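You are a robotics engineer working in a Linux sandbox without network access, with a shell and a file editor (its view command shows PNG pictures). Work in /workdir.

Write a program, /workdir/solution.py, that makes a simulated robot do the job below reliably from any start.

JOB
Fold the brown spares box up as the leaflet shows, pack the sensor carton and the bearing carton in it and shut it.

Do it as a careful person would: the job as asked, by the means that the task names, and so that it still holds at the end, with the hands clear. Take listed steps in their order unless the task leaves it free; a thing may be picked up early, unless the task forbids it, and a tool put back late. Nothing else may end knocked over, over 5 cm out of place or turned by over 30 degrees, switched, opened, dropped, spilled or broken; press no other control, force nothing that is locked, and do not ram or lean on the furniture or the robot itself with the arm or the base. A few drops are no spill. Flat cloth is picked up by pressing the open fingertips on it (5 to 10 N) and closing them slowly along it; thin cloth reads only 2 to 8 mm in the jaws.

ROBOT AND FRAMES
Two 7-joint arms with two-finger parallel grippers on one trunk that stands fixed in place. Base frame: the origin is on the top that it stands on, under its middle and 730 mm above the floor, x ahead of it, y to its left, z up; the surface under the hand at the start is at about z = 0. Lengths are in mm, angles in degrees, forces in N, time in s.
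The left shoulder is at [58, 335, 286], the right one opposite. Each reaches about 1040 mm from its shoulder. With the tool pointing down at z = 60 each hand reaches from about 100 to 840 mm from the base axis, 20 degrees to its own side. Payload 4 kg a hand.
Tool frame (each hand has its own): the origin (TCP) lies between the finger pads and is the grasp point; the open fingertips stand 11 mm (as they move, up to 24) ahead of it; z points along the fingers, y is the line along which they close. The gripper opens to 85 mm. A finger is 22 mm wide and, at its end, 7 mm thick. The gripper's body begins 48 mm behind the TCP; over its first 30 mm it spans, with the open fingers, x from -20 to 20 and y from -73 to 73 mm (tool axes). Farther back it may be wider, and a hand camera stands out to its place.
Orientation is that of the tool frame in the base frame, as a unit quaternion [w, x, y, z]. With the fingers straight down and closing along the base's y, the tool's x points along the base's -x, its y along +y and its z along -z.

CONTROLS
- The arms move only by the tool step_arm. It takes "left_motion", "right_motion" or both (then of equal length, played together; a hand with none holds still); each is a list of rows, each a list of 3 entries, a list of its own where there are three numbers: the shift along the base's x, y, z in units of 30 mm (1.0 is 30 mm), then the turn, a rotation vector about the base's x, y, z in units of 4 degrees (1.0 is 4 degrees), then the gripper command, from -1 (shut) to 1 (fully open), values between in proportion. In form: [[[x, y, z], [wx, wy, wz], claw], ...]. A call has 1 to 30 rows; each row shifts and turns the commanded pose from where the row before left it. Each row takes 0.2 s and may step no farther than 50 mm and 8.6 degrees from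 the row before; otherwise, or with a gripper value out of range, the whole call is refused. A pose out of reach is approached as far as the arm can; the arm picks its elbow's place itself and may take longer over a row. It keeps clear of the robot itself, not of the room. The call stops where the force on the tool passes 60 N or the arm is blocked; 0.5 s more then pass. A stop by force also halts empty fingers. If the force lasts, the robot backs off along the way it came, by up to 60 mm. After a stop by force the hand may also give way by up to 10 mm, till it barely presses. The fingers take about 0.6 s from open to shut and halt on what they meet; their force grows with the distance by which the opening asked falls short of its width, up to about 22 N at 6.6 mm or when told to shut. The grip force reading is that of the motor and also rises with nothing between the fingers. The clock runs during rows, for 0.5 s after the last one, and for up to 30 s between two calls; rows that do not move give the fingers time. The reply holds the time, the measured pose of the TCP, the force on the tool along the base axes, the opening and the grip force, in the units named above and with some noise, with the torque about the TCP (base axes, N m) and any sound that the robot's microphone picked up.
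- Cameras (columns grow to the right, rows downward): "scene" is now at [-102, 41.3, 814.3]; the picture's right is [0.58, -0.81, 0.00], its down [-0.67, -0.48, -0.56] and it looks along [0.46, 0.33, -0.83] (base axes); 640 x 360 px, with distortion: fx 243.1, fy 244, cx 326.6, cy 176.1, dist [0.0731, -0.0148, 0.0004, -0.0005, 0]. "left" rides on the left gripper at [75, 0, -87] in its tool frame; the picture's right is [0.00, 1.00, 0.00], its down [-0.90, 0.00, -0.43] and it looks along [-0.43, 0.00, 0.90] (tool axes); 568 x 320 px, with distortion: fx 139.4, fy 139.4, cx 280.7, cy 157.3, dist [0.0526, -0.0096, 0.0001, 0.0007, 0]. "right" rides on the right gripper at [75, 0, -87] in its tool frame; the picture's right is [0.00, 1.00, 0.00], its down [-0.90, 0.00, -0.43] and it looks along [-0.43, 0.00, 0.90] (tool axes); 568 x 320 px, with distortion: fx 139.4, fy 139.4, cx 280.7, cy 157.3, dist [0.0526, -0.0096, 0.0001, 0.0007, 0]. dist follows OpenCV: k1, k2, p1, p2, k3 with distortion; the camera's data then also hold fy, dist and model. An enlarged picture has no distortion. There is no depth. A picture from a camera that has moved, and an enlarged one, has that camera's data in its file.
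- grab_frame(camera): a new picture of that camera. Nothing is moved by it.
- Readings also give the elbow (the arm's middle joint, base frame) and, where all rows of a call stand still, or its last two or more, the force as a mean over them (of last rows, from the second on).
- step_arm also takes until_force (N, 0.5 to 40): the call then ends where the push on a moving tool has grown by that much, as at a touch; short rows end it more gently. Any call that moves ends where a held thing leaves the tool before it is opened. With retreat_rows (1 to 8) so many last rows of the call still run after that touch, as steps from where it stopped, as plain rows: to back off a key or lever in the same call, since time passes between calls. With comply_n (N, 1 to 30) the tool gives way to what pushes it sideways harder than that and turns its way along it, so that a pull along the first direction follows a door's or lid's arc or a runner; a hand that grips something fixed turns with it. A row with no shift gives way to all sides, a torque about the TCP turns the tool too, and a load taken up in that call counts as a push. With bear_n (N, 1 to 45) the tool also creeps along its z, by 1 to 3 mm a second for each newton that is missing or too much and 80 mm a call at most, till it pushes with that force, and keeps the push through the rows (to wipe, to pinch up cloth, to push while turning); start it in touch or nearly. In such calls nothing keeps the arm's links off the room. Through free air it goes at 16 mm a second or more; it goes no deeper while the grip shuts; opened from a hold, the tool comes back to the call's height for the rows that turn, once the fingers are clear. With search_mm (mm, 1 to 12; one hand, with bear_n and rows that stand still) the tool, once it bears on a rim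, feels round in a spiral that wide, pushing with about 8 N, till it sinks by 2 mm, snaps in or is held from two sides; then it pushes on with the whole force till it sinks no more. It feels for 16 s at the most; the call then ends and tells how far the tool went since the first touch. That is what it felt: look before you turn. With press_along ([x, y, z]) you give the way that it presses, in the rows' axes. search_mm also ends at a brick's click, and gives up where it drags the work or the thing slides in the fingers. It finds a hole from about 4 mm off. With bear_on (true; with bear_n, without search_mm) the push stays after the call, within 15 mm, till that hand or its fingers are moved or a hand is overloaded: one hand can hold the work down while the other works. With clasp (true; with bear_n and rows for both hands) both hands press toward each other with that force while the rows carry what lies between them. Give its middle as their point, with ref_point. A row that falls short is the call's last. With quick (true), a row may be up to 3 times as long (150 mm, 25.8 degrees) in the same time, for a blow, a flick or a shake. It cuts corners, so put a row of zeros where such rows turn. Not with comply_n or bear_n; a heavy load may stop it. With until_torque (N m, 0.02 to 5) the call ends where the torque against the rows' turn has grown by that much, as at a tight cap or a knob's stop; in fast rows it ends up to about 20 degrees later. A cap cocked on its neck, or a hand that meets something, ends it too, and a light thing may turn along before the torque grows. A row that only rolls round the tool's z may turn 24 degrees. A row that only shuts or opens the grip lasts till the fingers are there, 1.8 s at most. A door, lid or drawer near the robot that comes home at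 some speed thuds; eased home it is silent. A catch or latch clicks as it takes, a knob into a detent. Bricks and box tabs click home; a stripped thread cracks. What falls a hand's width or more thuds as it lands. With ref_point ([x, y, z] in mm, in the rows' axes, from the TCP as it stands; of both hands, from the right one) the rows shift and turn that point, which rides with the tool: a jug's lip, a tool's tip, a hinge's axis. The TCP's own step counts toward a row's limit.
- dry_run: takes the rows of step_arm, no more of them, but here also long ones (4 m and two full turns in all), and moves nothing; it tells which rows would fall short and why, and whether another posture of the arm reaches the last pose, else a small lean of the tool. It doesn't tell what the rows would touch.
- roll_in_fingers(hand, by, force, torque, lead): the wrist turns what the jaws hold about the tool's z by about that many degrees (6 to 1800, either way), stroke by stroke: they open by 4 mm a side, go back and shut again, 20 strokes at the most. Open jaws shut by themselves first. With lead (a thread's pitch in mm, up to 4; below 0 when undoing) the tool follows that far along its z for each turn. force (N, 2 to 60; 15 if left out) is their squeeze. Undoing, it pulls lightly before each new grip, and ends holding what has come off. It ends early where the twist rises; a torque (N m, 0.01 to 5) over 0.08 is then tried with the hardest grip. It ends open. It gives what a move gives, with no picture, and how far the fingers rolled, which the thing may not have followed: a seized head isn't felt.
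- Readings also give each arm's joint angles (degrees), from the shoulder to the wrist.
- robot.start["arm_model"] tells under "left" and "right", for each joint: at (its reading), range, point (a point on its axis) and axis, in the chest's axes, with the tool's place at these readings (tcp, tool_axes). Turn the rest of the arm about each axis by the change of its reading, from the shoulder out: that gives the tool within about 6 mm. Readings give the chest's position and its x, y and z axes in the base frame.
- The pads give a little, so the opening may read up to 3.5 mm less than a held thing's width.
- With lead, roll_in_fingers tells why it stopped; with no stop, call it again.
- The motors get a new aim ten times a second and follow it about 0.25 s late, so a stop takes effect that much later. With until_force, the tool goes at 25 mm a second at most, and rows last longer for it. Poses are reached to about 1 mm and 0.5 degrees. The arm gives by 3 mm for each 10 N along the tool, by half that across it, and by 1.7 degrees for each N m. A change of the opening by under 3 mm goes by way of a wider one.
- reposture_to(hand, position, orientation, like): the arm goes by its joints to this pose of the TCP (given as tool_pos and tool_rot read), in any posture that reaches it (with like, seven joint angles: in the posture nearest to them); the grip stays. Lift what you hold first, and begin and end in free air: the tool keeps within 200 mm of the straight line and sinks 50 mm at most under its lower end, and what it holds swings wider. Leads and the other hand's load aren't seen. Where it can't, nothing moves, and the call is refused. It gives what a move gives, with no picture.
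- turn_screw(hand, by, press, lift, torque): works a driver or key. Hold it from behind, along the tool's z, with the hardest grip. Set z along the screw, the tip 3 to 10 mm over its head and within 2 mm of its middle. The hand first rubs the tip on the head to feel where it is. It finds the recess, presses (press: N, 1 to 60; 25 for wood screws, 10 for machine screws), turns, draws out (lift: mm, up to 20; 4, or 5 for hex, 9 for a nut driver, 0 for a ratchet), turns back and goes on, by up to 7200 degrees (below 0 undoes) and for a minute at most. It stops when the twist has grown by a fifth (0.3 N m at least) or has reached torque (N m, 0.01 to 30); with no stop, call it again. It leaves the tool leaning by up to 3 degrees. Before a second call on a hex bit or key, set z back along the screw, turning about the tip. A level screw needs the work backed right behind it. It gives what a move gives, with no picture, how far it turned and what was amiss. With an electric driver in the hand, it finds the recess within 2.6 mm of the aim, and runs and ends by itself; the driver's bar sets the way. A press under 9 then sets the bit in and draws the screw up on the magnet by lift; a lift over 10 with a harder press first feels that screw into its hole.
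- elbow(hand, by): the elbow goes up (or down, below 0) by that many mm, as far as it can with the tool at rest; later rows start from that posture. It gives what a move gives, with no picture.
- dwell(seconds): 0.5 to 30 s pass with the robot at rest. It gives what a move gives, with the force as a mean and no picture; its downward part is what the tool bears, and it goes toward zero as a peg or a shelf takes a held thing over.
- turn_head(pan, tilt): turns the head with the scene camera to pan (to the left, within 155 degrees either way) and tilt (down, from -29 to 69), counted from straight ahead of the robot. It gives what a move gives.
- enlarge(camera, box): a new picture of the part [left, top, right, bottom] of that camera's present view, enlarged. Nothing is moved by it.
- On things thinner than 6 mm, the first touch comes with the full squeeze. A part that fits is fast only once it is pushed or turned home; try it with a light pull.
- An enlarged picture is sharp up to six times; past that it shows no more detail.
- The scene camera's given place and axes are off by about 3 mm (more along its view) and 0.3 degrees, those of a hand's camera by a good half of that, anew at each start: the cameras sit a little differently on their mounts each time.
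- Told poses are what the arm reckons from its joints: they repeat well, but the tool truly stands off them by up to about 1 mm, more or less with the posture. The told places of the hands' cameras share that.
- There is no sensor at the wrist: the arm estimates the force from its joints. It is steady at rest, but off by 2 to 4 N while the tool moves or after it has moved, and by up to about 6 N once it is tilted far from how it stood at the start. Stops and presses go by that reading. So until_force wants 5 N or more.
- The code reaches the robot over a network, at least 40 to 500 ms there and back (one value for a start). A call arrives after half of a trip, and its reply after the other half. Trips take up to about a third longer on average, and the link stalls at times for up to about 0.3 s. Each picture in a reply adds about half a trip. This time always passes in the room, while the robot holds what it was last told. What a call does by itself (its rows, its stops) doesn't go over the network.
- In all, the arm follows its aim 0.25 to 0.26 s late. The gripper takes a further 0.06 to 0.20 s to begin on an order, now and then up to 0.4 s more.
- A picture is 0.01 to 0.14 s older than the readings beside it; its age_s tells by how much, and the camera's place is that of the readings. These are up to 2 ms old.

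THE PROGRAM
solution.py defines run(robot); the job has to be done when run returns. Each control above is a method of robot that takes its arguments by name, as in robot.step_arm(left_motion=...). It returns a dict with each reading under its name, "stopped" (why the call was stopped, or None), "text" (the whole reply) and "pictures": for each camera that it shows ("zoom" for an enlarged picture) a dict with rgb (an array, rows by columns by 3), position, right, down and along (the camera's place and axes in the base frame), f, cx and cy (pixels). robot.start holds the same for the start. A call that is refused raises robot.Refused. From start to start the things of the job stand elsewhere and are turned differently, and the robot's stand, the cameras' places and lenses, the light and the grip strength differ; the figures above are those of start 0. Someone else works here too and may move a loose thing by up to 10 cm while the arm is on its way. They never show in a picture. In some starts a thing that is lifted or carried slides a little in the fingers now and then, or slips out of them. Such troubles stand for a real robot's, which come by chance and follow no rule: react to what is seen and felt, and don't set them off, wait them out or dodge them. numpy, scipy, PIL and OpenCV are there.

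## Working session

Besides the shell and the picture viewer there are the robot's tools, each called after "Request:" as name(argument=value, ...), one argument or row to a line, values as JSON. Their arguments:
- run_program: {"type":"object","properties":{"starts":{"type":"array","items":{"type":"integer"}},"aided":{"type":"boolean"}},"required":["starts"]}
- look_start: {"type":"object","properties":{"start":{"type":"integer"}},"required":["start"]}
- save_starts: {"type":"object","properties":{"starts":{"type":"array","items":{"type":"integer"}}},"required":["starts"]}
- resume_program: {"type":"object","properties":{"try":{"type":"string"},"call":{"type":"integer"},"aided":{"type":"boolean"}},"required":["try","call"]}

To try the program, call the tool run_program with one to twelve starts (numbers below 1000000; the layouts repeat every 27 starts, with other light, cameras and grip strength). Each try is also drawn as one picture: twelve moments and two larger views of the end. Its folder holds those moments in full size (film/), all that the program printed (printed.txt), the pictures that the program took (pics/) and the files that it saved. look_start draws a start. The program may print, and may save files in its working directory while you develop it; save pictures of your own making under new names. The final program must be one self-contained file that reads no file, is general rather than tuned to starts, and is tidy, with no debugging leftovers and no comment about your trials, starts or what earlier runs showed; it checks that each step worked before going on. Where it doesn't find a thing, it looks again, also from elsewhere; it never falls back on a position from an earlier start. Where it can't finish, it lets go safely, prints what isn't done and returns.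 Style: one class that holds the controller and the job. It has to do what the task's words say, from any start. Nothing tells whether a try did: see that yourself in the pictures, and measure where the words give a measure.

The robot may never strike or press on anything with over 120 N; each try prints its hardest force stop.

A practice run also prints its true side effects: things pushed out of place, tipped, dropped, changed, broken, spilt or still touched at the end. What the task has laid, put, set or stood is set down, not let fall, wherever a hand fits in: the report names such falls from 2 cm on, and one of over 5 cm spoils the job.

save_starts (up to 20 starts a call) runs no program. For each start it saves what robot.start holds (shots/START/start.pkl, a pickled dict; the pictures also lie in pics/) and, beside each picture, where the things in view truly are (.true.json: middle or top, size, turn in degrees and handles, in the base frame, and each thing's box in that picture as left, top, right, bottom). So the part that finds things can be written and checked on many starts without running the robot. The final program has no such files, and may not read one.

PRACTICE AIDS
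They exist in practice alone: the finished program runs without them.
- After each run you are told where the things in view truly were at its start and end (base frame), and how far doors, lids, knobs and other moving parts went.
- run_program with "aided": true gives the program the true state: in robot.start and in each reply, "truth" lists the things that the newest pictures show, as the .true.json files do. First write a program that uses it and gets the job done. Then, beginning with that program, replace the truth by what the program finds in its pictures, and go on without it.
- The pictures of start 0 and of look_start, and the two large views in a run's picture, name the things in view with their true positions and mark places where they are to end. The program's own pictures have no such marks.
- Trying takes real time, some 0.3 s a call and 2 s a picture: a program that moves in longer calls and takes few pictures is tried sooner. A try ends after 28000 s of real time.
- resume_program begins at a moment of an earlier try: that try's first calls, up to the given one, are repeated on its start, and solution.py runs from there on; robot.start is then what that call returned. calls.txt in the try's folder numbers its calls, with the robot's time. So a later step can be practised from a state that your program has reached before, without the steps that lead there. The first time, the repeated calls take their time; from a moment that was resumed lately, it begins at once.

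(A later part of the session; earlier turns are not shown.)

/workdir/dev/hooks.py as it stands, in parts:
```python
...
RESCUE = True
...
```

Request:
run_program(
  starts=[0,6,18,19,25,5],
  aided=true,
)

```text
start 0: the program ran to its end; ended at 312 s after 162 calls; force stops 0; side effects: none; picture: runs/038_start0/film.png
truly, at the start (base frame, mm): brown spares box middle [349.0, 406.0, 2.0], turned 110.0 degrees; sensor carton middle [360.0, 631.0, 10.0], turned 164.0 degrees; brown spares box inside top [347.0, 406.0, 3.0], turned 110.0 degrees; bearing carton middle [250.0, 593.0, 10.0], turned -62.0 degrees; brown spares box right front ear middle [398.0, 541.0, 2.0], turned to -0.0 degrees (shut 90.0, open 0.0); orange t-shirt middle [265.0, -102.0, 13.0], its own corners (two of the hem, then the upper outer ends) [[434.0, 63.0, 16.0], [442.0, -277.0, 8.0], [223.0, -230.0, 1.0], [125.0, 86.0, 5.0]], the middle of its top edge [162.0, -194.0, 2.0], 55% lying open; brown spares box right side middle [311.0, 510.0, 2.0], turned to 0.0 degrees (shut 90.0, open 0.0); brown spares box wall top middle [459.0, 446.0, 2.0], turned to -0.0 degrees (shut 90.0, open 0.0); brown spares box inner wall middle [484.0, 455.0, 2.0], turned to -0.0 degrees (shut 90.0, open 0.0); brown spares box front wall middle [434.0, 437.0, 2.0], turned to -0.0 degrees (shut 90.0, open 0.0); brown spares box right back ear middle [227.0, 479.0, 2.0], turned to 0.0 degrees (shut 90.0, open 0.0); brown spares box left back ear middle [302.0, 272.0, 2.0], turned to 0.0 degrees (shut 90.0, open 0.0); brown spares box left side middle [387.0, 303.0, 2.0], turned to 0.0 degrees (shut 90.0, open 0.0); brown spares box left lid wing middle [216.0, 252.0, 2.0], turned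 to 0.0 degrees (shut 90.0, open 0.0); brown spares box back wall middle [264.0, 375.0, 2.0], turned to -0.0 degrees (shut 90.0, open 0.0); blue plug middle [199.0, 785.0, 6.0], turned -90.0 degrees
truly, at the end (base frame, mm): brown spares box middle [362.0, 265.0, 2.0], turned 89.0 degrees; sensor carton middle [360.0, 631.0, 10.0], turned 164.0 degrees; brown spares box inside top [361.0, 265.0, 3.0], turned 89.0 degrees; bearing carton middle [250.0, 593.0, 10.0], turned -62.0 degrees; brown spares box inner wall middle [449.0, 263.0, 46.0], turned to 60.9 degrees (shut 90.0, open 0.0); brown spares box left side middle [361.0, 177.0, 25.0], turned to 87.6 degrees (shut 90.0, open 0.0); brown spares box back wall middle [272.0, 266.0, 2.0], turned to 0.0 degrees (shut 90.0, open 0.0); brown spares box wall top middle [468.0, 263.0, 31.0], turned to 55.4 degrees (shut 90.0, open 0.0); brown spares box right front ear middle [429.0, 322.0, 26.0], turned to 84.6 degrees (shut 90.0, open 0.0); brown spares box left back ear middle [277.0, 162.0, 24.0], turned to -39.9 degrees (shut 90.0, open 0.0); brown spares box front wall middle [449.0, 263.0, 14.0], turned to 33.1 degrees (shut 90.0, open 0.0); brown spares box left front ear middle [428.0, 205.0, 26.0], turned to 82.5 degrees (shut 90.0, open 0.0); brown spares box right side middle [364.0, 352.0, 25.0], turned to 88.3 degrees (shut 90.0, open 0.0); brown spares box right back ear middle [281.0, 371.0, 24.0], turned to -41.6 degrees (shut 90.0, open 0.0); brown spares box lid middle [187.0, 268.0, 2.0], turned to -0.0 degrees (shut 90.0, open 0.0); brown spares box left lid wing middle [183.0, 168.0, 2.0], turned to 0.0 degrees (shut 90.0, open 0.0)
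truly, parts that move: brown spares box right front ear turns from 90 (shut) to 0 (open) degrees: -0 at the start, -75.5 to 146 on the way, 84.6 at the end; brown spares box right side turns from 90 (shut) to 0 (open) degrees: 0 at the start, 0 to 159.9 on the way, 88.3 at the end; brown spares box wall top turns from 90 (shut) to 0 (open) degrees: -0 at the start, -0.1 to 97.5 on the way, 55.4 at the end; brown spares box inner wall turns from 90 (shut) to 0 (open) degrees: -0 at the start, -0.1 to 104.4 on the way, 60.9 at the end; brown spares box front wall turns from 90 (shut) to 0 (open) degrees: -0 at the start, -0 to 90.6 on the way, 33.1 at the end; brown spares box right back ear turns from 90 (shut) to 0 (open) degrees: 0 at the start, -75.4 to 0.8 on the way, -41.6 at the end; brown spares box left back ear turns from 90 (shut) to 0 (open) degrees: 0 at the start, -73 to 0.5 on the way, -39.9 at the end; brown spares box left side turns from 90 (shut) to 0 (open) degrees: 0 at the start, -0.1 to 159.1 on the way, 87.6 at the end
Stopped: the tabs of the front wall do not click home. Not done: roll the front wall in, fold the back ears in, crease the wings and the flap, raise the back wall, pack the sensor carton, pack the bearing carton, shut the lid.
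END 311.5 FW=33 WT=55 IW=61 LS=88 LFE=85 LBE=-42 RS=88 RFE=82 RBE=-40 @[362.4 264.8  89. ] t0

start 6: the program ran to its end; ended at 716 s after 349 calls; force stops 0; side effects: none; picture: runs/038_start6/film.png
truly, at the start (base frame, mm): brown spares box middle [238.0, 401.0, 2.0], turned 69.0 degrees; sensor carton middle [311.0, 572.0, 10.0], turned 21.0 degrees; brown spares box inside top [236.0, 402.0, 3.0], turned 69.0 degrees; bearing carton middle [225.0, 608.0, 10.0], turned -111.0 degrees; orange t-shirt middle [265.0, -102.0, 13.0], its own corners (two of the hem, then the upper outer ends) [[434.0, 64.0, 16.0], [442.0, -277.0, 8.0], [223.0, -230.0, 1.0], [125.0, 86.0, 5.0]], the middle of its top edge [162.0, -194.0, 2.0], 55% lying open; blue plug middle [199.0, 785.0, 6.0], turned -90.0 degrees; brown spares box right lid wing middle [107.0, 558.0, 2.0], turned to 0.0 degrees (shut 90.0, open 0.0); brown spares box right back ear middle [193.0, 536.0, 2.0], turned to 0.0 degrees (shut 90.0, open 0.0); grey plug middle [109.0, 782.0, 6.0], turned 90.0 degrees; yellow plug middle [154.0, 795.0, 6.0], turned -90.0 degrees; green plug middle [64.0, 791.0, 6.0], turned -90.0 degrees; brown spares box left front ear middle [285.0, 265.0, 2.0], turned to -0.0 degrees (shut 90.0, open 0.0); brown spares box right side middle [277.0, 504.0, 2.0], turned to 0.0 degrees (shut 90.0, open 0.0); brown spares box lid middle [74.0, 464.0, 2.0], turned to -0.0 degrees (shut 90.0, open 0.0); brown spares box back wall middle [154.0, 433.0, 2.0], turned to -0.0 degrees (shut 90.0, open 0.0); brown spares box lid flap middle [-1.0, 493.0, 2.0], turned to 0.0 degrees (shut 90.0, open 0.0)
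truly, at the end (base frame, mm): brown spares box middle [391.0, 266.0, 2.0], turned 102.0 degrees; sensor carton middle [414.0, 269.0, 13.0], turned -79.0 degrees; brown spares box inside top [389.0, 266.0, 3.0], turned 102.0 degrees; bearing carton middle [362.0, 260.0, 13.0], turned -79.0 degrees; brown spares box lid flap middle [315.0, 250.0, 172.0], turned to 50.9 degrees (shut 90.0, open 0.0); brown spares box lid middle [298.0, 246.0, 99.0], turned to 41.4 degrees (shut 90.0, open 0.0); brown spares box left lid wing middle [333.0, 172.0, 102.0], turned to 97.0 degrees (shut 90.0, open 0.0); brown spares box right lid wing middle [298.0, 327.0, 102.0], turned to 101.4 degrees (shut 90.0, open 0.0); brown spares box wall top middle [453.0, 280.0, 48.0], turned to 91.6 degrees (shut 90.0, open 0.0); brown spares box back wall middle [311.0, 249.0, 20.0], turned to 50.5 degrees (shut 90.0, open 0.0); brown spares box front wall middle [456.0, 281.0, 25.0], turned to 89.4 degrees (shut 90.0, open 0.0); brown spares box left back ear middle [340.0, 194.0, 25.0], turned to 86.6 degrees (shut 90.0, open 0.0); brown spares box inner wall middle [449.0, 279.0, 25.0], turned to 87.6 degrees (shut 90.0, open 0.0); brown spares box right back ear middle [315.0, 311.0, 25.0], turned to 87.7 degrees (shut 90.0, open 0.0); brown spares box right side middle [372.0, 351.0, 25.0], turned to 90.2 degrees (shut 90.0, open 0.0); brown spares box left side middle [409.0, 182.0, 25.0], turned to 89.5 degrees (shut 90.0, open 0.0)
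truly, parts that move: brown spares box right lid wing turns from 90 (shut) to 0 (open) degrees: 0 at the start, 0 to 172 on the way, 101.4 at the end; brown spares box right back ear turns from 90 (shut) to 0 (open) degrees: 0 at the start, -75.4 to 152.5 on the way, 87.7 at the end; brown spares box left front ear turns from 90 (shut) to 0 (open) degrees: -0 at the start, -74.2 to 143.4 on the way, 89.6 at the end; brown spares box right side turns from 90 (shut) to 0 (open) degrees: 0 at the start, 0 to 159.9 on the way, 90.2 at the end; brown spares box lid turns from 90 (shut) to 0 (open) degrees: -0 at the start, -1.7 to 72.6 on the way, 41.4 at the end; brown spares box back wall turns from 90 (shut) to 0 (open) degrees: -0 at the start, -0.2 to 90.6 on the way, 50.5 at the end; brown spares box lid flap turns from 90 (shut) to 0 (open) degrees: 0 at the start, 0 to 109.1 on the way, 50.9 at the end; brown spares box right front ear turns from 90 (shut) to 0 (open) degrees: -0 at the start, -75.4 to 142.6 on the way, 89.6 at the end
Stopped: the right hand could not get to its place. Not done: shut the lid.
END 716.3 FW=89 WT=92 IW=88 BW=50 LID=41 FLA=51 LS=90 LFE=90 LBE=88 LW=101 RS=90 RFE=90 RBE=87 RW=97 @[390.8 266.4 102.4] t0

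start 18: the program ran to its end; ended at 784 s after 372 calls; force stops 0; side effects: none; picture: runs/038_start18/film.png
truly, at the start (base frame, mm): brown spares box middle [233.0, 321.0, 2.0], turned -140.0 degrees; sensor carton middle [351.0, 516.0, 10.0], turned -11.0 degrees; brown spares box inside top [234.0, 319.0, 3.0], turned -140.0 degrees; bearing carton middle [177.0, 593.0, 10.0], turned 30.0 degrees; green plug middle [64.0, 791.0, 6.0], turned -90.0 degrees; grey plug middle [109.0, 782.0, 6.0], turned 90.0 degrees; yellow plug middle [154.0, 795.0, 6.0], turned -90.0 degrees; blue plug middle [199.0, 785.0, 6.0], turned -90.0 degrees; brown spares box lid flap middle [398.0, 126.0, 2.0], turned to 0.0 degrees (shut 90.0, open 0.0); orange t-shirt middle [265.0, -102.0, 13.0], its own corners (two of the hem, then the upper outer ends) [[434.0, 63.0, 16.0], [442.0, -277.0, 8.0], [223.0, -230.0, 1.0], [125.0, 86.0, 5.0]], the middle of its top edge [162.0, -194.0, 2.0], 55% lying open; brown spares box right lid wing middle [272.0, 121.0, 2.0], turned to 0.0 degrees (shut 90.0, open 0.0); wiring chart middle [-194.0, 985.0, 133.0], turned 90.0 degrees; brown spares box lid middle [346.0, 187.0, 2.0], turned to -0.0 degrees (shut 90.0, open 0.0); brown spares box right back ear middle [207.0, 181.0, 2.0], turned to 0.0 degrees (shut 90.0, open 0.0); brown spares box left lid wing middle [424.0, 249.0, 2.0], turned to 0.0 degrees (shut 90.0, open 0.0); brown spares box back wall middle [291.0, 252.0, 2.0], turned to -0.0 degrees (shut 90.0, open 0.0)
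truly, at the end (base frame, mm): brown spares box middle [397.0, 267.0, 2.0], turned 105.0 degrees; sensor carton middle [416.0, 273.0, 13.0], turned -75.0 degrees; brown spares box inside top [395.0, 267.0, 3.0], turned 105.0 degrees; bearing carton middle [368.0, 259.0, 13.0], turned -75.0 degrees; brown spares box right lid wing middle [372.0, 342.0, 31.0], turned to 101.1 degrees (shut 90.0, open 0.0); brown spares box right back ear middle [320.0, 308.0, 25.0], turned to 89.4 degrees (shut 90.0, open 0.0); brown spares box right side middle [374.0, 350.0, 25.0], turned to 90.2 degrees (shut 90.0, open 0.0); brown spares box lid middle [390.0, 265.0, 48.0], turned to 92.7 degrees (shut 90.0, open 0.0); brown spares box left lid wing middle [414.0, 189.0, 31.0], turned to 96.3 degrees (shut 90.0, open 0.0); brown spares box left side middle [420.0, 183.0, 25.0], turned to 89.2 degrees (shut 90.0, open 0.0); brown spares box back wall middle [331.0, 249.0, 25.0], turned to 87.4 degrees (shut 90.0, open 0.0); brown spares box left back ear middle [352.0, 192.0, 25.0], turned to 89.4 degrees (shut 90.0, open 0.0); brown spares box wall top middle [458.0, 284.0, 49.0], turned to 87.2 degrees (shut 90.0, open 0.0); brown spares box inner wall middle [454.0, 283.0, 26.0], turned to 91.9 degrees (shut 90.0, open 0.0); brown spares box front wall middle [461.0, 285.0, 25.0], turned to 89.4 degrees (shut 90.0, open 0.0); orange t-shirt middle [265.0, -102.0, 13.0], its own corners (two of the hem, then the upper outer ends) [[434.0, 63.0, 15.0], [442.0, -277.0, 8.0], [223.0, -230.0, 1.0], [125.0, 86.0, 4.0]], the middle of its top edge [162.0, -194.0, 2.0], 55% lying open
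truly, parts that move: brown spares box lid flap turns from 90 (shut) to 0 (open) degrees: 0 at the start, 0 to 109 on the way, 86.9 at the end; brown spares box right lid wing turns from 90 (shut) to 0 (open) degrees: 0 at the start, 0 to 172 on the way, 101.1 at the end; brown spares box lid turns from 90 (shut) to 0 (open) degrees: -0 at the start, -1.7 to 92.7 on the way, 92.7 at the end; brown spares box right back ear turns from 90 (shut) to 0 (open) degrees: 0 at the start, -76.2 to 152.6 on the way, 89.4 at the end; brown spares box left lid wing turns from 90 (shut) to 0 (open) degrees: 0 at the start, 0 to 172 on the way, 96.3 at the end; brown spares box back wall turns from 90 (shut) to 0 (open) degrees: -0 at the start, -0.2 to 90.6 on the way, 87.4 at the end; brown spares box left front ear turns from 90 (shut) to 0 (open) degrees: -0 at the start, -74.3 to 147.6 on the way, 89.6 at the end; brown spares box left side turns from 90 (shut) to 0 (open) degrees: 0 at the start, -0.1 to 159.5 on the way, 89.2 at the end
The box is folded, packed and shut.
END 783.6 FW=89 WT=87 IW=92 BW=87 LID=93 FLA=87 LS=90 LFE=90 LBE=89 LW=101 RS=89 RFE=90 RBE=89 RW=96 @[397.  267.  105.5] t0

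start 19: the program ran to its end; ended at 676 s after 342 calls; force stops 0; side effects: none; picture: runs/038_start19/film.png
truly, at the start (base frame, mm): brown spares box middle [216.0, 183.0, 2.0], turned 103.0 degrees; sensor carton middle [346.0, 400.0, 10.0], turned -75.0 degrees; brown spares box inside top [214.0, 182.0, 3.0], turned 103.0 degrees; bearing carton middle [209.0, 412.0, 10.0], turned -56.0 degrees; brown spares box left front ear middle [331.0, 97.0, 2.0], turned to -0.0 degrees (shut 90.0, open 0.0); blue plug middle [199.0, 585.0, 6.0], turned -90.0 degrees; brown spares box left side middle [241.0, 75.0, 2.0], turned to 0.0 degrees (shut 90.0, open 0.0); brown spares box wall top middle [330.0, 209.0, 2.0], turned to -0.0 degrees (shut 90.0, open 0.0); brown spares box inner wall middle [355.0, 216.0, 2.0], turned to 0.0 degrees (shut 90.0, open 0.0); brown spares box front wall middle [303.0, 203.0, 2.0], turned to -0.0 degrees (shut 90.0, open 0.0); yellow plug middle [154.0, 595.0, 6.0], turned -90.0 degrees; brown spares box left back ear middle [153.0, 55.0, 2.0], turned to 0.0 degrees (shut 90.0, open 0.0); grey plug middle [109.0, 582.0, 6.0], turned 90.0 degrees; brown spares box right front ear middle [280.0, 311.0, 2.0], turned to -0.0 degrees (shut 90.0, open 0.0); brown spares box back wall middle [128.0, 162.0, 2.0], turned to -0.0 degrees (shut 90.0, open 0.0)
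truly, at the end (base frame, mm): brown spares box middle [389.0, 242.0, 2.0], turned 106.0 degrees; sensor carton middle [412.0, 245.0, 13.0], turned -75.0 degrees; brown spares box inside top [388.0, 242.0, 3.0], turned 106.0 degrees; bearing carton middle [362.0, 234.0, 13.0], turned -75.0 degrees; brown spares box right lid wing middle [364.0, 317.0, 31.0], turned to 101.1 degrees (shut 90.0, open 0.0); brown spares box right back ear middle [312.0, 283.0, 25.0], turned to 89.4 degrees (shut 90.0, open 0.0); brown spares box right side middle [366.0, 325.0, 25.0], turned to 90.6 degrees (shut 90.0, open 0.0); brown spares box lid middle [382.0, 240.0, 48.0], turned to 93.1 degrees (shut 90.0, open 0.0); brown spares box left lid wing middle [407.0, 164.0, 30.0], turned to 94.9 degrees (shut 90.0, open 0.0); brown spares box left side middle [412.0, 159.0, 25.0], turned to 89.3 degrees (shut 90.0, open 0.0); brown spares box back wall middle [324.0, 224.0, 25.0], turned to 87.4 degrees (shut 90.0, open 0.0); brown spares box left back ear middle [344.0, 167.0, 25.0], turned to 89.4 degrees (shut 90.0, open 0.0); brown spares box wall top middle [450.0, 259.0, 49.0], turned to 88.0 degrees (shut 90.0, open 0.0); brown spares box inner wall middle [447.0, 258.0, 26.0], turned to 91.2 degrees (shut 90.0, open 0.0); brown spares box front wall middle [454.0, 260.0, 25.0], turned to 89.4 degrees (shut 90.0, open 0.0); green plug middle [64.0, 591.0, 6.0], turned -90.0 degrees
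truly, parts that move: brown spares box left front ear turns from 90 (shut) to 0 (open) degrees: -0 at the start, -74.8 to 150.7 on the way, 89.6 at the end; brown spares box left side turns from 90 (shut) to 0 (open) degrees: 0 at the start, 0 to 159.6 on the way, 89.3 at the end; brown spares box wall top turns from 90 (shut) to 0 (open) degrees: -0 at the start, -0.1 to 97.4 on the way, 88 at the end; brown spares box inner wall turns from 90 (shut) to 0 (open) degrees: 0 at the start, -0.3 to 110 on the way, 91.2 at the end; brown spares box front wall turns from 90 (shut) to 0 (open) degrees: -0 at the start, -0 to 90.7 on the way, 89.4 at the end; brown spares box left back ear turns from 90 (shut) to 0 (open) degrees: 0 at the start, -74.7 to 142.8 on the way, 89.4 at the end; brown spares box right front ear turns from 90 (shut) to 0 (open) degrees: -0 at the start, -76 to 138 on the way, 89.6 at the end; brown spares box back wall turns from 90 (shut) to 0 (open) degrees: -0 at the start, -0.2 to 90.6 on the way, 87.4 at the end
The box is folded, packed and shut.
END 675.2 FW=89 WT=88 IW=91 BW=87 LID=93 FLA=86 LS=91 LFE=90 LBE=89 LW=101 RS=89 RFE=90 RBE=89 RW=95 @[389.  242.2 105.6] t0

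start 25: the program ran to its end; ended at 649 s after 340 calls; force stops 0; side effects: none; picture: runs/038_start25/film.png
truly, at the start (base frame, mm): brown spares box middle [233.0, 223.0, 2.0], turned 139.0 degrees; sensor carton middle [359.0, 444.0, 10.0], turned 22.0 degrees; brown spares box inside top [232.0, 222.0, 3.0], turned 139.0 degrees; bearing carton middle [361.0, 539.0, 10.0], turned -98.0 degrees; brown spares box left side middle [316.0, 151.0, 2.0], turned to -0.0 degrees (shut 90.0, open 0.0); brown spares box left back ear middle [258.0, 83.0, 2.0], turned to -0.0 degrees (shut 90.0, open 0.0); brown spares box left front ear middle [377.0, 221.0, 2.0], turned to -0.0 degrees (shut 90.0, open 0.0); brown spares box left lid wing middle [192.0, 23.0, 3.0], turned to 0.0 degrees (shut 90.0, open 0.0); brown spares box back wall middle [174.0, 155.0, 2.0], turned to 0.4 degrees (shut 90.0, open 0.0); brown spares box front wall middle [292.0, 292.0, 2.0], turned to -0.0 degrees (shut 90.0, open 0.0); brown spares box inner wall middle [327.0, 332.0, 2.0], turned to 0.0 degrees (shut 90.0, open 0.0); brown spares box lid middle [119.0, 90.0, 3.0], turned to 0.3 degrees (shut 90.0, open 0.0); brown spares box wall top middle [309.0, 312.0, 2.0], turned to 0.0 degrees (shut 90.0, open 0.0); orange t-shirt middle [265.0, -202.0, 13.0], its own corners (two of the hem, then the upper outer ends) [[434.0, -37.0, 15.0], [442.0, -377.0, 8.0], [223.0, -330.0, 1.0], [125.0, -13.0, 7.0]], the middle of its top edge [162.0, -294.0, 2.0], 55% lying open; brown spares box right front ear middle [210.0, 365.0, 2.0], turned to 0.0 degrees (shut 90.0, open 0.0); brown spares box lid flap middle [66.0, 29.0, 4.0], turned to -0.0 degrees (shut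 90.0, open 0.0)
truly, at the end (base frame, mm): brown spares box middle [384.0, 255.0, 2.0], turned 105.0 degrees; sensor carton middle [408.0, 262.0, 13.0], turned 104.0 degrees; brown spares box inside top [383.0, 254.0, 3.0], turned 105.0 degrees; bearing carton middle [361.0, 539.0, 10.0], turned -98.0 degrees; brown spares box right side middle [362.0, 338.0, 25.0], turned to 90.1 degrees (shut 90.0, open 0.0); brown spares box left lid wing middle [281.0, 144.0, 95.0], turned to 96.3 degrees (shut 90.0, open 0.0); brown spares box right front ear middle [431.0, 326.0, 25.0], turned to 89.6 degrees (shut 90.0, open 0.0); blue plug middle [199.0, 685.0, 6.0], turned -90.0 degrees; brown spares box right lid wing middle [240.0, 297.0, 95.0], turned to 101.4 degrees (shut 90.0, open 0.0); brown spares box lid flap middle [217.0, 210.0, 146.0], turned to 63.1 degrees (shut 90.0, open 0.0); brown spares box right back ear middle [307.0, 296.0, 25.0], turned to 89.0 degrees (shut 90.0, open 0.0); brown spares box wall top middle [446.0, 271.0, 49.0], turned to 86.7 degrees (shut 90.0, open 0.0); brown spares box left side middle [407.0, 171.0, 25.0], turned to 89.1 degrees (shut 90.0, open 0.0); brown spares box lid middle [249.0, 219.0, 82.0], turned to 4.1 degrees (shut 90.0, open 0.0); brown spares box inner wall middle [442.0, 270.0, 26.0], turned to 92.4 degrees (shut 90.0, open 0.0); brown spares box front wall middle [449.0, 272.0, 25.0], turned to 89.4 degrees (shut 90.0, open 0.0)
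truly, parts that move: brown spares box left side turns from 90 (shut) to 0 (open) degrees: -0 at the start, -0.1 to 159.3 on the way, 89.1 at the end; brown spares box left back ear turns from 90 (shut) to 0 (open) degrees: -0 at the start, -73.5 to 142 on the way, 85.6 at the end; brown spares box left front ear turns from 90 (shut) to 0 (open) degrees: -0 at the start, -73.6 to 141.7 on the way, 89.6 at the end; brown spares box left lid wing turns from 90 (shut) to 0 (open) degrees: 0 at the start, 0 to 172 on the way, 96.3 at the end; brown spares box back wall turns from 90 (shut) to 0 (open) degrees: 0.4 at the start, -0.3 to 90.6 on the way, 45.2 at the end; brown spares box front wall turns from 90 (shut) to 0 (open) degrees: -0 at the start, -0 to 90.6 on the way, 89.4 at the end; brown spares box inner wall turns from 90 (shut) to 0 (open) degrees: 0 at the start, -1 to 110.2 on the way, 92.4 at the end; brown spares box lid turns from 90 (shut) to 0 (open) degrees: 0.3 at the start, -1.7 to 15.8 on the way, 4.1 at the end
Stopped: the bearing carton could not be set into the box. Not done: pack the bearing carton, shut the lid.
END 649.0 FW=89 WT=87 IW=92 BW=45 LID=4 FLA=63 LS=90 LFE=90 LBE=89 LW=101 RS=89 RFE=90 RBE=86 RW=96 @[384.4 254.8 105. ] t0

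start 5: the program ran to its end; ended at 690 s after 337 calls; force stops 0; side effects: none; picture: runs/038_start5/film.png
truly, at the start (base frame, mm): brown spares box middle [358.0, 335.0, 2.0], turned 70.0 degrees; sensor carton middle [413.0, 555.0, 10.0], turned -152.0 degrees; brown spares box inside top [356.0, 336.0, 3.0], turned 70.0 degrees; bearing carton middle [215.0, 561.0, 10.0], turned 70.0 degrees; yellow plug middle [204.0, 745.0, 6.0], turned -90.0 degrees; blue plug middle [249.0, 735.0, 6.0], turned -90.0 degrees; grey plug middle [159.0, 732.0, 6.0], turned 90.0 degrees; green plug middle [114.0, 741.0, 6.0], turned -90.0 degrees; orange t-shirt middle [315.0, -152.0, 13.0], its own corners (two of the hem, then the upper outer ends) [[484.0, 13.0, 16.0], [492.0, -327.0, 8.0], [273.0, -280.0, 1.0], [175.0, 36.0, 5.0]], the middle of its top edge [212.0, -244.0, 2.0], 55% lying open; brown spares box left front ear middle [407.0, 200.0, 2.0], turned to -0.0 degrees (shut 90.0, open 0.0); brown spares box left side middle [320.0, 232.0, 2.0], turned to 0.0 degrees (shut 90.0, open 0.0); brown spares box right lid wing middle [225.0, 490.0, 2.0], turned to 0.0 degrees (shut 90.0, open 0.0); brown spares box left back ear middle [236.0, 263.0, 2.0], turned to 0.0 degrees (shut 90.0, open 0.0); wiring chart middle [-145.0, 935.0, 133.0], turned 90.0 degrees; brown spares box right back ear middle [311.0, 469.0, 2.0], turned to 0.0 degrees (shut 90.0, open 0.0); brown spares box wall top middle [468.0, 295.0, 2.0], turned to -0.0 degrees (shut 90.0, open 0.0)
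truly, at the end (base frame, mm): brown spares box middle [389.0, 258.0, 2.0], turned 105.0 degrees; sensor carton middle [411.0, 262.0, 13.0], turned 104.0 degrees; brown spares box inside top [387.0, 257.0, 3.0], turned 105.0 degrees; bearing carton middle [362.0, 249.0, 13.0], turned 104.0 degrees; brown spares box right lid wing middle [364.0, 332.0, 31.0], turned to 101.0 degrees (shut 90.0, open 0.0); brown spares box right back ear middle [312.0, 299.0, 25.0], turned to 89.4 degrees (shut 90.0, open 0.0); brown spares box right side middle [366.0, 341.0, 25.0], turned to 90.3 degrees (shut 90.0, open 0.0); brown spares box lid middle [382.0, 256.0, 48.0], turned to 93.1 degrees (shut 90.0, open 0.0); brown spares box left lid wing middle [405.0, 179.0, 30.0], turned to 96.7 degrees (shut 90.0, open 0.0); brown spares box left side middle [411.0, 174.0, 25.0], turned to 89.3 degrees (shut 90.0, open 0.0); brown spares box back wall middle [323.0, 240.0, 25.0], turned to 87.4 degrees (shut 90.0, open 0.0); brown spares box left back ear middle [343.0, 183.0, 25.0], turned to 89.5 degrees (shut 90.0, open 0.0); brown spares box wall top middle [450.0, 274.0, 49.0], turned to 82.9 degrees (shut 90.0, open 0.0); brown spares box inner wall middle [446.0, 273.0, 26.0], turned to 96.2 degrees (shut 90.0, open 0.0); brown spares box front wall middle [453.0, 275.0, 25.0], turned to 89.4 degrees (shut 90.0, open 0.0); orange t-shirt middle [315.0, -152.0, 13.0], its own corners (two of the hem, then the upper outer ends) [[484.0, 13.0, 16.0], [492.0, -327.0, 8.0], [273.0, -280.0, 1.0], [175.0, 36.0, 5.0]], the middle of its top edge [212.0, -244.0, 2.0], 55% lying open
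truly, parts that move: brown spares box left front ear turns from 90 (shut) to 0 (open) degrees: -0 at the start, -73.9 to 142.7 on the way, 89.6 at the end; brown spares box left side turns from 90 (shut) to 0 (open) degrees: 0 at the start, 0 to 159.4 on the way, 89.3 at the end; brown spares box right lid wing turns from 90 (shut) to 0 (open) degrees: 0 at the start, 0 to 172 on the way, 101 at the end; brown spares box left back ear turns from 90 (shut) to 0 (open) degrees: 0 at the start, -73.8 to 140.8 on the way, 89.5 at the end; brown spares box right back ear turns from 90 (shut) to 0 (open) degrees: 0 at the start, -75.4 to 151 on the way, 89.4 at the end; brown spares box wall top turns from 90 (shut) to 0 (open) degrees: -0 at the start, -0.3 to 98.6 on the way, 82.9 at the end; brown spares box right side turns from 90 (shut) to 0 (open) degrees: 0 at the start, 0 to 159.9 on the way, 90.3 at the end; brown spares box back wall turns from 90 (shut) to 0 (open) degrees: -0 at the start, -0.2 to 90.6 on the way, 87.4 at the end
The box is folded, packed and shut.
END 690.0 FW=89 WT=83 IW=96 BW=87 LID=93 FLA=86 LS=90 LFE=90 LBE=89 LW=101 RS=89 RFE=90 RBE=90 RW=97 @[388.6 257.6 105.1] t0
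```

```bash
cd /workdir && grep -c "RESCUE\|FAILED" runs/038_*/log.txt; grep -h "RESCUE\|FAILED" runs/038_*/log.txt | cut -c1-200; echo; echo == 0; sed -n '/roll_front/,$p' runs/038_start0/log.txt | cut -c1-230 | head -50; grep -B6 -m1 roll_front runs/038_start0/log.txt | cut -c1-230
```

```text
runs/038_start0/log.txt:1
runs/038_start18/log.txt:2
runs/038_start19/log.txt:4
runs/038_start25/log.txt:1
runs/038_start5/log.txt:3
runs/038_start6/log.txt:2
 136  267s    RESCUE {'IW': 94, 'WT': 86, 'FW': 89.5}
 298  611s    RESCUE {'BW': 45}
 370  777s    RESCUE {'LID': 92, 'RW': 90, 'BW': 89, 'LW': 90, 'FLA': 90}
 256  499s    RESCUE {'BW': 45}
 281  546s    RESCUE carton
 340  668s    RESCUE {'LID': 92, 'BW': 89, 'FLA': 90, 'RW': 90, 'LW': 90}
 342  675s    RESCUE {'LID': 92, 'BW': 89, 'FLA': 90, 'RW': 90, 'LW': 90}
 266  523s    RESCUE {'BW': 45}
 256  494s    RESCUE {'BW': 15}
 263  524s    RESCUE {'BW': 45}
 335  682s    RESCUE {'BW': 89, 'RW': 90, 'LID': 92, 'LW': 90, 'FLA': 90}
 251  496s    RESCUE {'BW': 15}
 258  526s    RESCUE {'BW': 45}

== 0
 121  248s roll_front -> None l:F[-7.4  0.   7.6] w20.5 r:F[-0.9 -5.1 26.9] w0.0 | FW=89 WT=96 IW=63 LS=90 LFE=90 LBE=-42 RS=90 RFE=90 RBE=-40 @[361.  265.4  89.4] t0
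 134  265s lock_front -> False l:F[-0.1  0.4  0.3] w25.2 r:F[ 1.5 -3.2 27.6] w0.0 | FW=89 WT=70 IW=104 LS=90 LFE=90 LBE=-42 RS=90 RFE=90 RBE=-40 @[363.8 266.8  89.2] t0
 136  267s    fit left err [-1.6  2.6 -0.7] share 0.64  | FW=51 WT=55 IW=61 LS=90 LFE=87 LBE=-42 RS=90 RFE=88 RBE=-40 @[363.8 266.8  89.2] t0
 136  267s    RESCUE {'IW': 94, 'WT': 86, 'FW': 89.5}
 145  282s lock_front -> False l:F[-1.1 -0.5  0.9] w0.0 r:F[ 0.7 -3.3 26.7] w0.0 | FW=25 WT=84 IW=89 LS=90 LFE=100 LBE=-42 RS=89 RFE=99 RBE=-40 @[363.6 267.2  89. ] t0
 147  284s    fit left err [-1.1  2.1 -0.3] share 0.72  | FW=25 WT=83 IW=89 LS=89 LFE=100 LBE=-42 RS=89 RFE=99 RBE=-40 @[363.6 267.2  89. ] t0
 156  300s lock_front -> False l:F[-2.  -0.3  0.6] w0.0 r:F[ 0.1 -3.2 27.1] w0.0 | FW=26 WT=82 IW=90 LS=89 LFE=100 LBE=-42 RS=88 RFE=100 RBE=-40 @[363.6 267.2  89. ] t0
 158  302s    fit left err [-0.8  2.  -0.4] share 0.72  | FW=26 WT=82 IW=90 LS=89 LFE=100 LBE=-42 RS=88 RFE=100 RBE=-40 @[363.6 267.2  89. ] t0
 162  312s offsets {'left': array([ 1.6, -1.7,  1.8]), 'right': array([-0.9,  1.4, -1.9])}
  98  205s fold_ear left front 8 . -> None l:F[-1.1 -1.2  0.1] w0.0 r:F[-2.2 -5.7 27.1] w0.0 | LS=88 LFE=85 LBE=-42 RS=92 RFE=82 RBE=-40 @[360.  260.6  89.9] t0
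 100  211s square_side left -> None l:F[-1.1 -2.   1.1] w0.0 r:F[-2.4 -4.8 27.1] w0.0 | LS=92 LFE=85 LBE=-42 RS=92 RFE=82 RBE=-40 @[360.4 260.8  89.8] t0
 102  213s    fit left err [-0.2  1.4 -0.2] share 0.69  | LS=92 LFE=85 LBE=-42 RS=92 RFE=82 RBE=-40 @[360.4 261.2  89.8] t0
 107  221s    fit left err [-0.   1.3 -0. ] share 0.66  | LS=92 LFE=85 LBE=-42 RS=92 RFE=82 RBE=-40 @[361.4 263.4  89.7] t0
 107  221s hold right -10 30 . 90 -> None l:F[-1.5 -1.5  2.2] w0.0 r:F[-3.3 -9.  26.4] w0.0 | LS=92 LFE=85 LBE=-42 RS=92 RFE=82 RBE=-40 @[361.4 263.4  89.7] t0
 118  243s    >> ['stopped in row 5 (left hand): the held thing left the tool; the commanded pose is now the measured one']
 121  248s roll_front -> None l:F[-7.4  0.   7.6] w20.5 r:F[-0.9 -5.1 26.9] w0.0 | FW=89 WT=96 IW=63 LS=90 LFE=90 LBE=-42 RS=90 RFE=90 RBE=-40 @[361.  265.4  89.4] t0
```

```bash
cd /workdir && for s in 6 18 19 25 5; do echo == $s; grep "roll_front\|lock_front" runs/038_start$s/log.txt | cut -c1-200; done; echo; echo == 6; tail -16 runs/038_start6/log.txt | cut -c1-260; echo == 25; grep -A22 "put sensor" runs/038_start25/log.txt | cut -c1-200
```

```text
== 6
 122  246s roll_front -> None l:F[-7.9  0.5  5.6] w18.9 r:F[-3.4 -7.6 26.2] w0.0 | FW=89 WT=89 IW=73 LS=90 LFE=90 LBE=-42 RS=90 RFE=90 RBE=-41 @[354.6 268.4  89.7] t0
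 131  259s lock_front -> True l:F[ 0.1  0.3 -1.9] w0.0 r:F[-2.  -5.9 27.7] w0.0 | FW=89 WT=95 IW=84 LS=90 LFE=90 LBE=-42 RS=90 RFE=90 RBE=-41 @[355.8 269.2  89.2] t0
== 18
 157  317s roll_front -> None l:F[-8.4 -3.4  5.8] w20.5 r:F[-4.3 -7.3 26.7] w0.0 | FW=89 WT=95 IW=64 LS=90 LFE=90 LBE=-42 RS=90 RFE=90 RBE=-41 @[357.4 264.4  89.7] t0
 171  338s lock_front -> True l:F[ 0.6 -1.6  0. ] w0.0 r:F[ 0.  -5.3 28.2] w0.0 | FW=89 WT=89 IW=90 LS=90 LFE=90 LBE=-42 RS=90 RFE=90 RBE=-41 @[360.  265.6  89.4] t0
== 19
 118  229s roll_front -> None l:F[-7.7  0.8  2.9] w19.7 r:F[-0.1 -4.4 26.8] w0.0 | FW=89 WT=90 IW=71 LS=91 LFE=90 LBE=-42 RS=90 RFE=90 RBE=-41 @[349.6 201.8  87.6] t0
 129  244s lock_front -> True l:F[ 1.1 -0.1 -1.6] w0.0 r:F[ 1.7 -3.6 27.5] w0.0 | FW=89 WT=89 IW=90 LS=91 LFE=90 LBE=-42 RS=90 RFE=90 RBE=-41 @[351.6 203.4  87.8] t0
== 25
 128  247s roll_front -> None l:F[-6.3 -2.5  7.3] w19.7 r:F[-4.9 -3.3 27.2] w0.0 | FW=89 WT=94 IW=65 LS=90 LFE=90 LBE=-42 RS=90 RFE=90 RBE=-40 @[352.4 251.4  89.6] t0
 139  262s lock_front -> True l:F[ 0.7 -0.3  0.3] w0.0 r:F[-3.5 -4.5 27.2] w0.0 | FW=89 WT=88 IW=91 LS=90 LFE=90 LBE=-42 RS=90 RFE=90 RBE=-40 @[355.  252.2  89.2] t0
== 5
 120  238s roll_front -> None l:F[-5.6 -1.8  7.6] w19.9 r:F[-4.1 -7.2 27.6] w0.0 | FW=89 WT=96 IW=62 LS=90 LFE=90 LBE=-42 RS=90 RFE=90 RBE=-40 @[388.  260.4  89.5] t0
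 136  260s lock_front -> True l:F[ 0.4 -1.9  0.5] w0.0 r:F[ 0.8 -2.2 27. ] w0.0 | FW=89 WT=83 IW=96 LS=90 LFE=90 LBE=-42 RS=90 RFE=90 RBE=-40 @[391.  262.2  89.2] t0

== 6
 307  615s pick bearing carton . -> True l:F[-0.7  0.2  0.4] w49.9 r:F[-0.6 -1.  -1.3] w0.0 | FW=89 WT=92 IW=87 BW=45 LID=4 FLA=62 LS=90 LFE=90 LBE=88 LW=102 RS=90 RFE=90 RBE=86 RW=97 @[385.  266.8 102.1] t0
 311  626s    >> ["stopped in row 10 (left hand): the force on the tool changed by as much as was asked; the commanded pose now lies on the row's line, as far along as the tool got"]
 313  629s put bearing carton -> None l:F[-1.3 -1.4 -2.7] w62.9 r:F[ 0.4 -0.2 -0.5] w0.0 | FW=89 WT=92 IW=87 BW=45 LID=4 FLA=62 LS=90 LFE=90 LBE=88 LW=102 RS=90 RFE=90 RBE=86 RW=97 @[385.  266.8 102.1] t0
 315  633s    fit left err [-1.   0.8 -1.1] share 0.89  | FW=89 WT=92 IW=87 BW=45 LID=4 FLA=62 LS=90 LFE=90 LBE=88 LW=102 RS=90 RFE=90 RBE=86 RW=97 @[385.  266.8 102.1] t0
 318  638s    carton bearing carton err [-0.4  0.9] -0.5 true [357.0, 260.0, 13.0] 0 in box [-0.8 28.8 13. ]
 320  644s    fit left err [-0.8  0.6 -1.3] share 0.94  | FW=89 WT=92 IW=87 BW=45 LID=4 FLA=62 LS=90 LFE=90 LBE=88 LW=102 RS=90 RFE=90 RBE=86 RW=97 @[385.  266.8 102.1] t0
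 324  650s    fit right err [1.5 0.5 0.4] share 0.95  | FW=89 WT=92 IW=87 BW=45 LID=4 FLA=62 LS=90 LFE=90 LBE=88 LW=102 RS=90 RFE=90 RBE=86 RW=97 @[385.  266.8 102.1] t0
 328  666s    >> ['right hand out of reach, approached as far as the arm can: row 4 (row 4: the arm would meet the other arm; short by 1.0 mm and 5.0 degrees)']
 329  668s    >> ['right hand out of reach, approached as far as the arm can: row 1 (row 1: the arm would meet the other arm; short by 1.0 mm and 8.0 degrees)']
 330  672s    >> ['right hand out of reach, approached as far as the arm can: row 16 (row 16: the arm would meet the other arm; short by 2.0 mm and 3.0 degrees)']
 332  677s lower_lid -> None l:F[-2.3 -0.2 -1.1] w84.9 r:F[-0.7 -1.3 -0.2] w85.2 | FW=89 WT=92 IW=88 BW=90 LID=46 FLA=62 LS=90 LFE=90 LBE=90 LW=102 RS=90 RFE=90 RBE=90 RW=97 @[385.4 266.8 102.2] t0
 343  705s    >> ['right hand out of reach, approached as far as the arm can: row 8 (row 8: the arm would meet the other arm; short by 6.0 mm and 0.0 degrees)']
 343  705s tuck_flap -> None l:F[-0.3 -0.1 -1.5] w84.9 r:F[ 0.6  0.1 -1.6] w85.2 | FW=89 WT=92 IW=88 BW=50 LID=41 FLA=51 LS=90 LFE=90 LBE=89 LW=101 RS=90 RFE=90 RBE=87 RW=97 @[390.8 266.4 102.4] t0
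 345  710s    >> ['right hand out of reach, approached as far as the arm can: row 1 (row 1: the arm would meet the other arm; short by 38.0 mm and 0.0 degrees)']
 349  716s    >> ['right hand out of reach, approached as far as the arm can: row 4 (row 4: the arm would meet the other arm; short by 20.0 mm and 0.0 degrees)']
 349  716s offsets {'left': array([ 1.3,  1.5, -5.6]), 'right': array([-0.5,  1.6, -3.5])}
== 25
 283  555s put sensor carton -> None l:F[ 0.7 -0.4 -0.6] w84.1 r:F[-2.2  1.2  0.2] w0.0 | FW=89 WT=87 IW=92 BW=45 LID=4 FLA=63 LS=90 LFE=90 LBE=89 LW=101 RS=89 RFE=90 RBE=86 RW=96 @[384.4 254.8 105. ]
 285  559s    fit left err [ 0.6 -0.  -0.8] share 0.91  | FW=89 WT=87 IW=92 BW=45 LID=4 FLA=63 LS=90 LFE=90 LBE=89 LW=101 RS=89 RFE=90 RBE=86 RW=96 @[384.4 254.8 105. ] t0
 288  564s    carton sensor carton err [-0.9  0.1] 0.3 true [408.0, 262.0, 13.0] 0 in box [  0.9 -24.7  13. ]
 290  569s    fit left err [ 0.4  0.2 -0.9] share 0.90  | FW=89 WT=87 IW=92 BW=45 LID=4 FLA=63 LS=90 LFE=90 LBE=89 LW=101 RS=89 RFE=90 RBE=86 RW=96 @[384.4 254.8 105. ] t0
 293  572s    carton bearing carton err [-0.7  0.7] -0.2 true [361.0, 539.0, 10.0] 0 in box [280.6 -50.8  10. ]
 295  576s pick bearing carton . -> False l:F[-0.3  0.1  0.1] w69.9 r:F[-0.5 -0.4 -0.5] w0.0 | FW=89 WT=87 IW=92 BW=45 LID=4 FLA=63 LS=90 LFE=90 LBE=89 LW=101 RS=89 RFE=90 RBE=86 RW=96 @[384.4 254.8 1
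 297  580s    fit left err [ 0.8  0.4 -1. ] share 0.89  | FW=89 WT=87 IW=92 BW=45 LID=4 FLA=63 LS=90 LFE=90 LBE=89 LW=101 RS=89 RFE=90 RBE=86 RW=96 @[384.4 254.8 105. ] t0
 300  584s    carton bearing carton err [-0.4  0.9] -0.3 true [361.0, 539.0, 10.0] 0 in box [280.6 -50.8  10. ]
 302  587s pick bearing carton . -> False l:F[-0.9  0.  -1.1] w70.5 r:F[-3.2  1.9  0.8] w0.0 | FW=89 WT=87 IW=92 BW=45 LID=4 FLA=63 LS=90 LFE=90 LBE=89 LW=101 RS=89 RFE=90 RBE=86 RW=96 @[384.4 254.8 1
 304  591s    fit left err [ 0.2  0.1 -0.9] share 0.89  | FW=89 WT=87 IW=92 BW=45 LID=4 FLA=63 LS=90 LFE=90 LBE=89 LW=101 RS=89 RFE=90 RBE=86 RW=96 @[384.4 254.8 105. ] t0
 307  595s    carton bearing carton err [-0.6  0.7] -0.2 true [361.0, 539.0, 10.0] 0 in box [280.6 -50.8  10. ]
 309  598s pick bearing carton . -> False l:F[-0.6  1.1  0.3] w69.9 r:F[-2.7  0.2  1.3] w0.0 | FW=89 WT=87 IW=92 BW=45 LID=4 FLA=63 LS=90 LFE=90 LBE=89 LW=101 RS=89 RFE=90 RBE=86 RW=96 @[384.4 254.8 1
 311  603s    fit left err [ 0.4  0.2 -0.8] share 0.91  | FW=89 WT=87 IW=92 BW=45 LID=4 FLA=63 LS=90 LFE=90 LBE=89 LW=101 RS=89 RFE=90 RBE=86 RW=96 @[384.4 254.8 105. ] t0
 314  606s    carton bearing carton err [-0.5  0.7] -0.4 true [361.0, 539.0, 10.0] 0 in box [280.6 -50.8  10. ]
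 316  609s pick bearing carton . -> False l:F[-0.5  2.1  0.8] w69.9 r:F[-0.9  0.4 -0.4] w0.0 | FW=89 WT=87 IW=92 BW=45 LID=4 FLA=63 LS=90 LFE=90 LBE=89 LW=101 RS=89 RFE=90 RBE=86 RW=96 @[384.4 254.8 1
 318  614s    fit left err [ 0.4  0.5 -0.8] share 0.92  | FW=89 WT=87 IW=92 BW=45 LID=4 FLA=63 LS=90 LFE=90 LBE=89 LW=101 RS=89 RFE=90 RBE=86 RW=96 @[384.4 254.8 105. ] t0
 321  618s    carton bearing carton err [-0.2  0.8] -0.4 true [361.0, 539.0, 10.0] 0 in box [280.6 -50.8  10. ]
 323  620s pick bearing carton . -> False l:F[0.5 0.2 1.1] w69.9 r:F[-1.4  1.4  0.8] w0.0 | FW=89 WT=87 IW=92 BW=45 LID=4 FLA=63 LS=90 LFE=90 LBE=89 LW=101 RS=89 RFE=90 RBE=86 RW=96 @[384.4 254.8 105.
 325  625s    fit left err [ 0.4  0.6 -0.8] share 0.91  | FW=89 WT=87 IW=92 BW=45 LID=4 FLA=63 LS=90 LFE=90 LBE=89 LW=101 RS=89 RFE=90 RBE=86 RW=96 @[384.4 254.8 105. ] t0
 328  629s    carton bearing carton err [-0.5  0.6] -0.3 true [361.0, 539.0, 10.0] 0 in box [280.6 -50.8  10. ]
 330  632s pick bearing carton . -> False l:F[ 0.3  0.3 -0.7] w70.5 r:F[-1.2 -0.8 -1. ] w0.0 | FW=89 WT=87 IW=92 BW=45 LID=4 FLA=63 LS=90 LFE=90 LBE=89 LW=101 RS=89 RFE=90 RBE=86 RW=96 @[384.4 254.8 1
 332  637s    fit left err [ 0.5  0.9 -1. ] share 0.92  | FW=89 WT=87 IW=92 BW=45 LID=4 FLA=63 LS=90 LFE=90 LBE=89 LW=101 RS=89 RFE=90 RBE=86 RW=96 @[384.4 254.8 105. ] t0
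 335  640s    carton bearing carton err [-0.4  0.7] -0.4 true [361.0, 539.0, 10.0] 0 in box [280.6 -50.8  10. ]
```

```bash
cd /workdir && for s in 18 19 25 5 6; do echo == $s; grep -h -B1 "RESCUE" runs/038_start$s/log.txt | grep -v RESCUE | cut -c1-130; done; grep -h "fit " runs/038_*/log.txt | awk '{for(i=1;i<=NF;i++) if($i=="share") print $(i+1)}' | sort -n | awk '{a[NR]=$1} END{print "shares",a[1],a[2],a[3],a[5],a[10],a[20],a[int(NR/2)],NR}'; grep -h "fit " runs/038_*/log.txt | grep "share 0.5\|share 0.6[0-3]" | cut -c1-150; grep -h offsets runs/038_*/log.txt; grep -h "moved" runs/038_*/log.txt | grep -v lay_blank | cut -c1-150 | head -30
```

```text
== 18
 298  611s    fit right err [-0.2  0.7  0.3] share 0.93 {'BW': 53} | FW=90 WT=88 IW=93 BW=45 LID=4 FLA=62 LS=90 LFE=90 LBE=88 LW=1
--
 370  777s    fit right err [-0.8  6.1  0.3] share 0.82 {'BW': 86, 'LID': 82, 'FLA': 60, 'LW': 95, 'RW': 95} | FW=89 WT=87 IW=92 B
== 19
 256  499s    fit right err [0.  1.6 1. ] share 0.84 {'BW': 53} | FW=90 WT=89 IW=92 BW=45 FLA=62 LS=91 LFE=90 LBE=88 LW=101 RS=89 
--
 281  546s    >> ["left hand out of reach, approached as far as the arm can: row 10 (row 10: the arm would meet the robot's body; 
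--
 340  668s    fit right err [0.5 1.1 0.1] share 1.00 {'BW': 86, 'LID': 82, 'FLA': 60, 'LW': 95, 'RW': 95} | FW=89 WT=88 IW=91 BW=8
 342  675s    fit left err [-2.  -1.5  0. ] share 0.99 {'BW': 86, 'LID': 82, 'FLA': 60, 'LW': 95, 'RW': 95} | FW=89 WT=88 IW=91 BW
== 25
 266  523s    fit right err [-0.9  0.6  0.1] share 0.93 {'BW': 53} | FW=90 WT=87 IW=93 BW=45 LID=4 FLA=63 LS=90 LFE=90 LBE=89 LW=1
== 5
 256  494s    fit right err [-0.5  0.6 -0.2] share 0.92 {'BW': 25} | FW=90 WT=83 IW=97 BW=16 LID=-2 FLA=63 LS=90 LFE=90 LBE=87 LW=
 263  524s    fit right err [-1.1  1.4  0.7] share 0.87 {'BW': 53} | FW=90 WT=83 IW=97 BW=45 FLA=62 LS=90 LFE=90 LBE=87 LW=101 RS=
--
 335  682s    fit right err [-0.6  1.  -0.3] share 0.98 {'BW': 86, 'LID': 82, 'FLA': 60, 'LW': 95, 'RW': 95} | FW=89 WT=83 IW=96 B
== 6
 251  496s    fit right err [ 1.1 -0.1  0. ] share 0.93 {'BW': 25} | FW=90 WT=93 IW=88 BW=17 LID=-2 FLA=63 LS=90 LFE=90 LBE=88 LW=
 258  526s    fit right err [1.4 0.4 0.2] share 0.88 {'BW': 37} | FW=90 WT=93 IW=88 BW=45 LID=4 FLA=62 LS=90 LFE=90 LBE=88 LW=102 
shares 0.58 0.61 0.62 0.64 0.68 0.72 0.93 271
   3    5s    fit right err [ 2.8  1.4 -0. ] share 0.62  |  @[348.6 406.  110.1] t0
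 123  251s    fit left err [-0.2  1.2  0. ] share 0.58  | LS=94 LFE=-42 LBE=-42 RS=91 RFE=86 RBE=-41 @[354.8 257.2  90. ] t0
   3    6s    fit right err [ 1.3  1.2 -0. ] share 0.61  |  @[238. 401.  69.] t0
  11   25s    fit right err [ 2.2  0.3 -0.2] share 0.62  |  @[331.4 259.   91. ] t0
 162  312s offsets {'left': array([ 1.6, -1.7,  1.8]), 'right': array([-0.9,  1.4, -1.9])}
 372  784s offsets {'left': array([-0.9, -0.6,  0.9]), 'right': array([-1.8,  0.1, -3.9])}
 342  675s offsets {'left': array([ 0.2,  0.4, -1.4]), 'right': array([-0.9, -0.2,  0.4])}
 340  649s offsets {'left': array([-0.5,  0.6, -0.5]), 'right': array([-1.2,  0.8, -1. ])}
 337  690s offsets {'left': array([-0.6, -0. , -2.8]), 'right': array([-0.2,  0.1, -2. ])}
 349  716s offsets {'left': array([ 1.3,  1.5, -5.6]), 'right': array([-0.5,  1.6, -3.5])}
 181  354s    moved brown spares box [357.0, 264.0, 2.0] [399.0, 266.0, 2.0] ['run', 'fold_back_ears']
 280  556s    moved brown spares box [400.0, 270.0, 2.0] [387.0, 266.0, 2.0] ['run', 'raise_back_wall']
 139  259s    moved brown spares box [352.0, 203.0, 2.0] [394.0, 237.0, 2.0] ['run', 'fold_back_ears']
 176  320s    moved bearing carton [209.0, 412.0, 10.0] [118.0, 405.0, 10.0] ['run', 'crease_lid']
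 238  446s    moved brown spares box [398.0, 241.0, 2.0] [384.0, 241.0, 2.0] ['run', 'raise_back_wall']
 287  558s    moved bearing carton [118.0, 405.0, 10.0] [316.0, 405.0, 10.0] ['run', 'pack']
 149  278s    moved brown spares box [352.0, 250.0, 2.0] [400.0, 244.0, 2.0] ['run', 'fold_back_ears']
 248  469s    moved brown spares box [402.0, 249.0, 2.0] [384.0, 255.0, 2.0] ['run', 'raise_back_wall']
 146  275s    moved brown spares box [388.0, 261.0, 2.0] [398.0, 246.0, 2.0] ['run', 'fold_back_ears']
 245  470s    moved brown spares box [399.0, 250.0, 2.0] [382.0, 256.0, 2.0] ['run', 'raise_back_wall']
 141  276s    moved brown spares box [356.0, 269.0, 2.0] [405.0, 265.0, 2.0] ['run', 'fold_back_ears']
 240  472s    moved brown spares box [409.0, 270.0, 2.0] [384.0, 267.0, 2.0] ['run', 'raise_back_wall']
```

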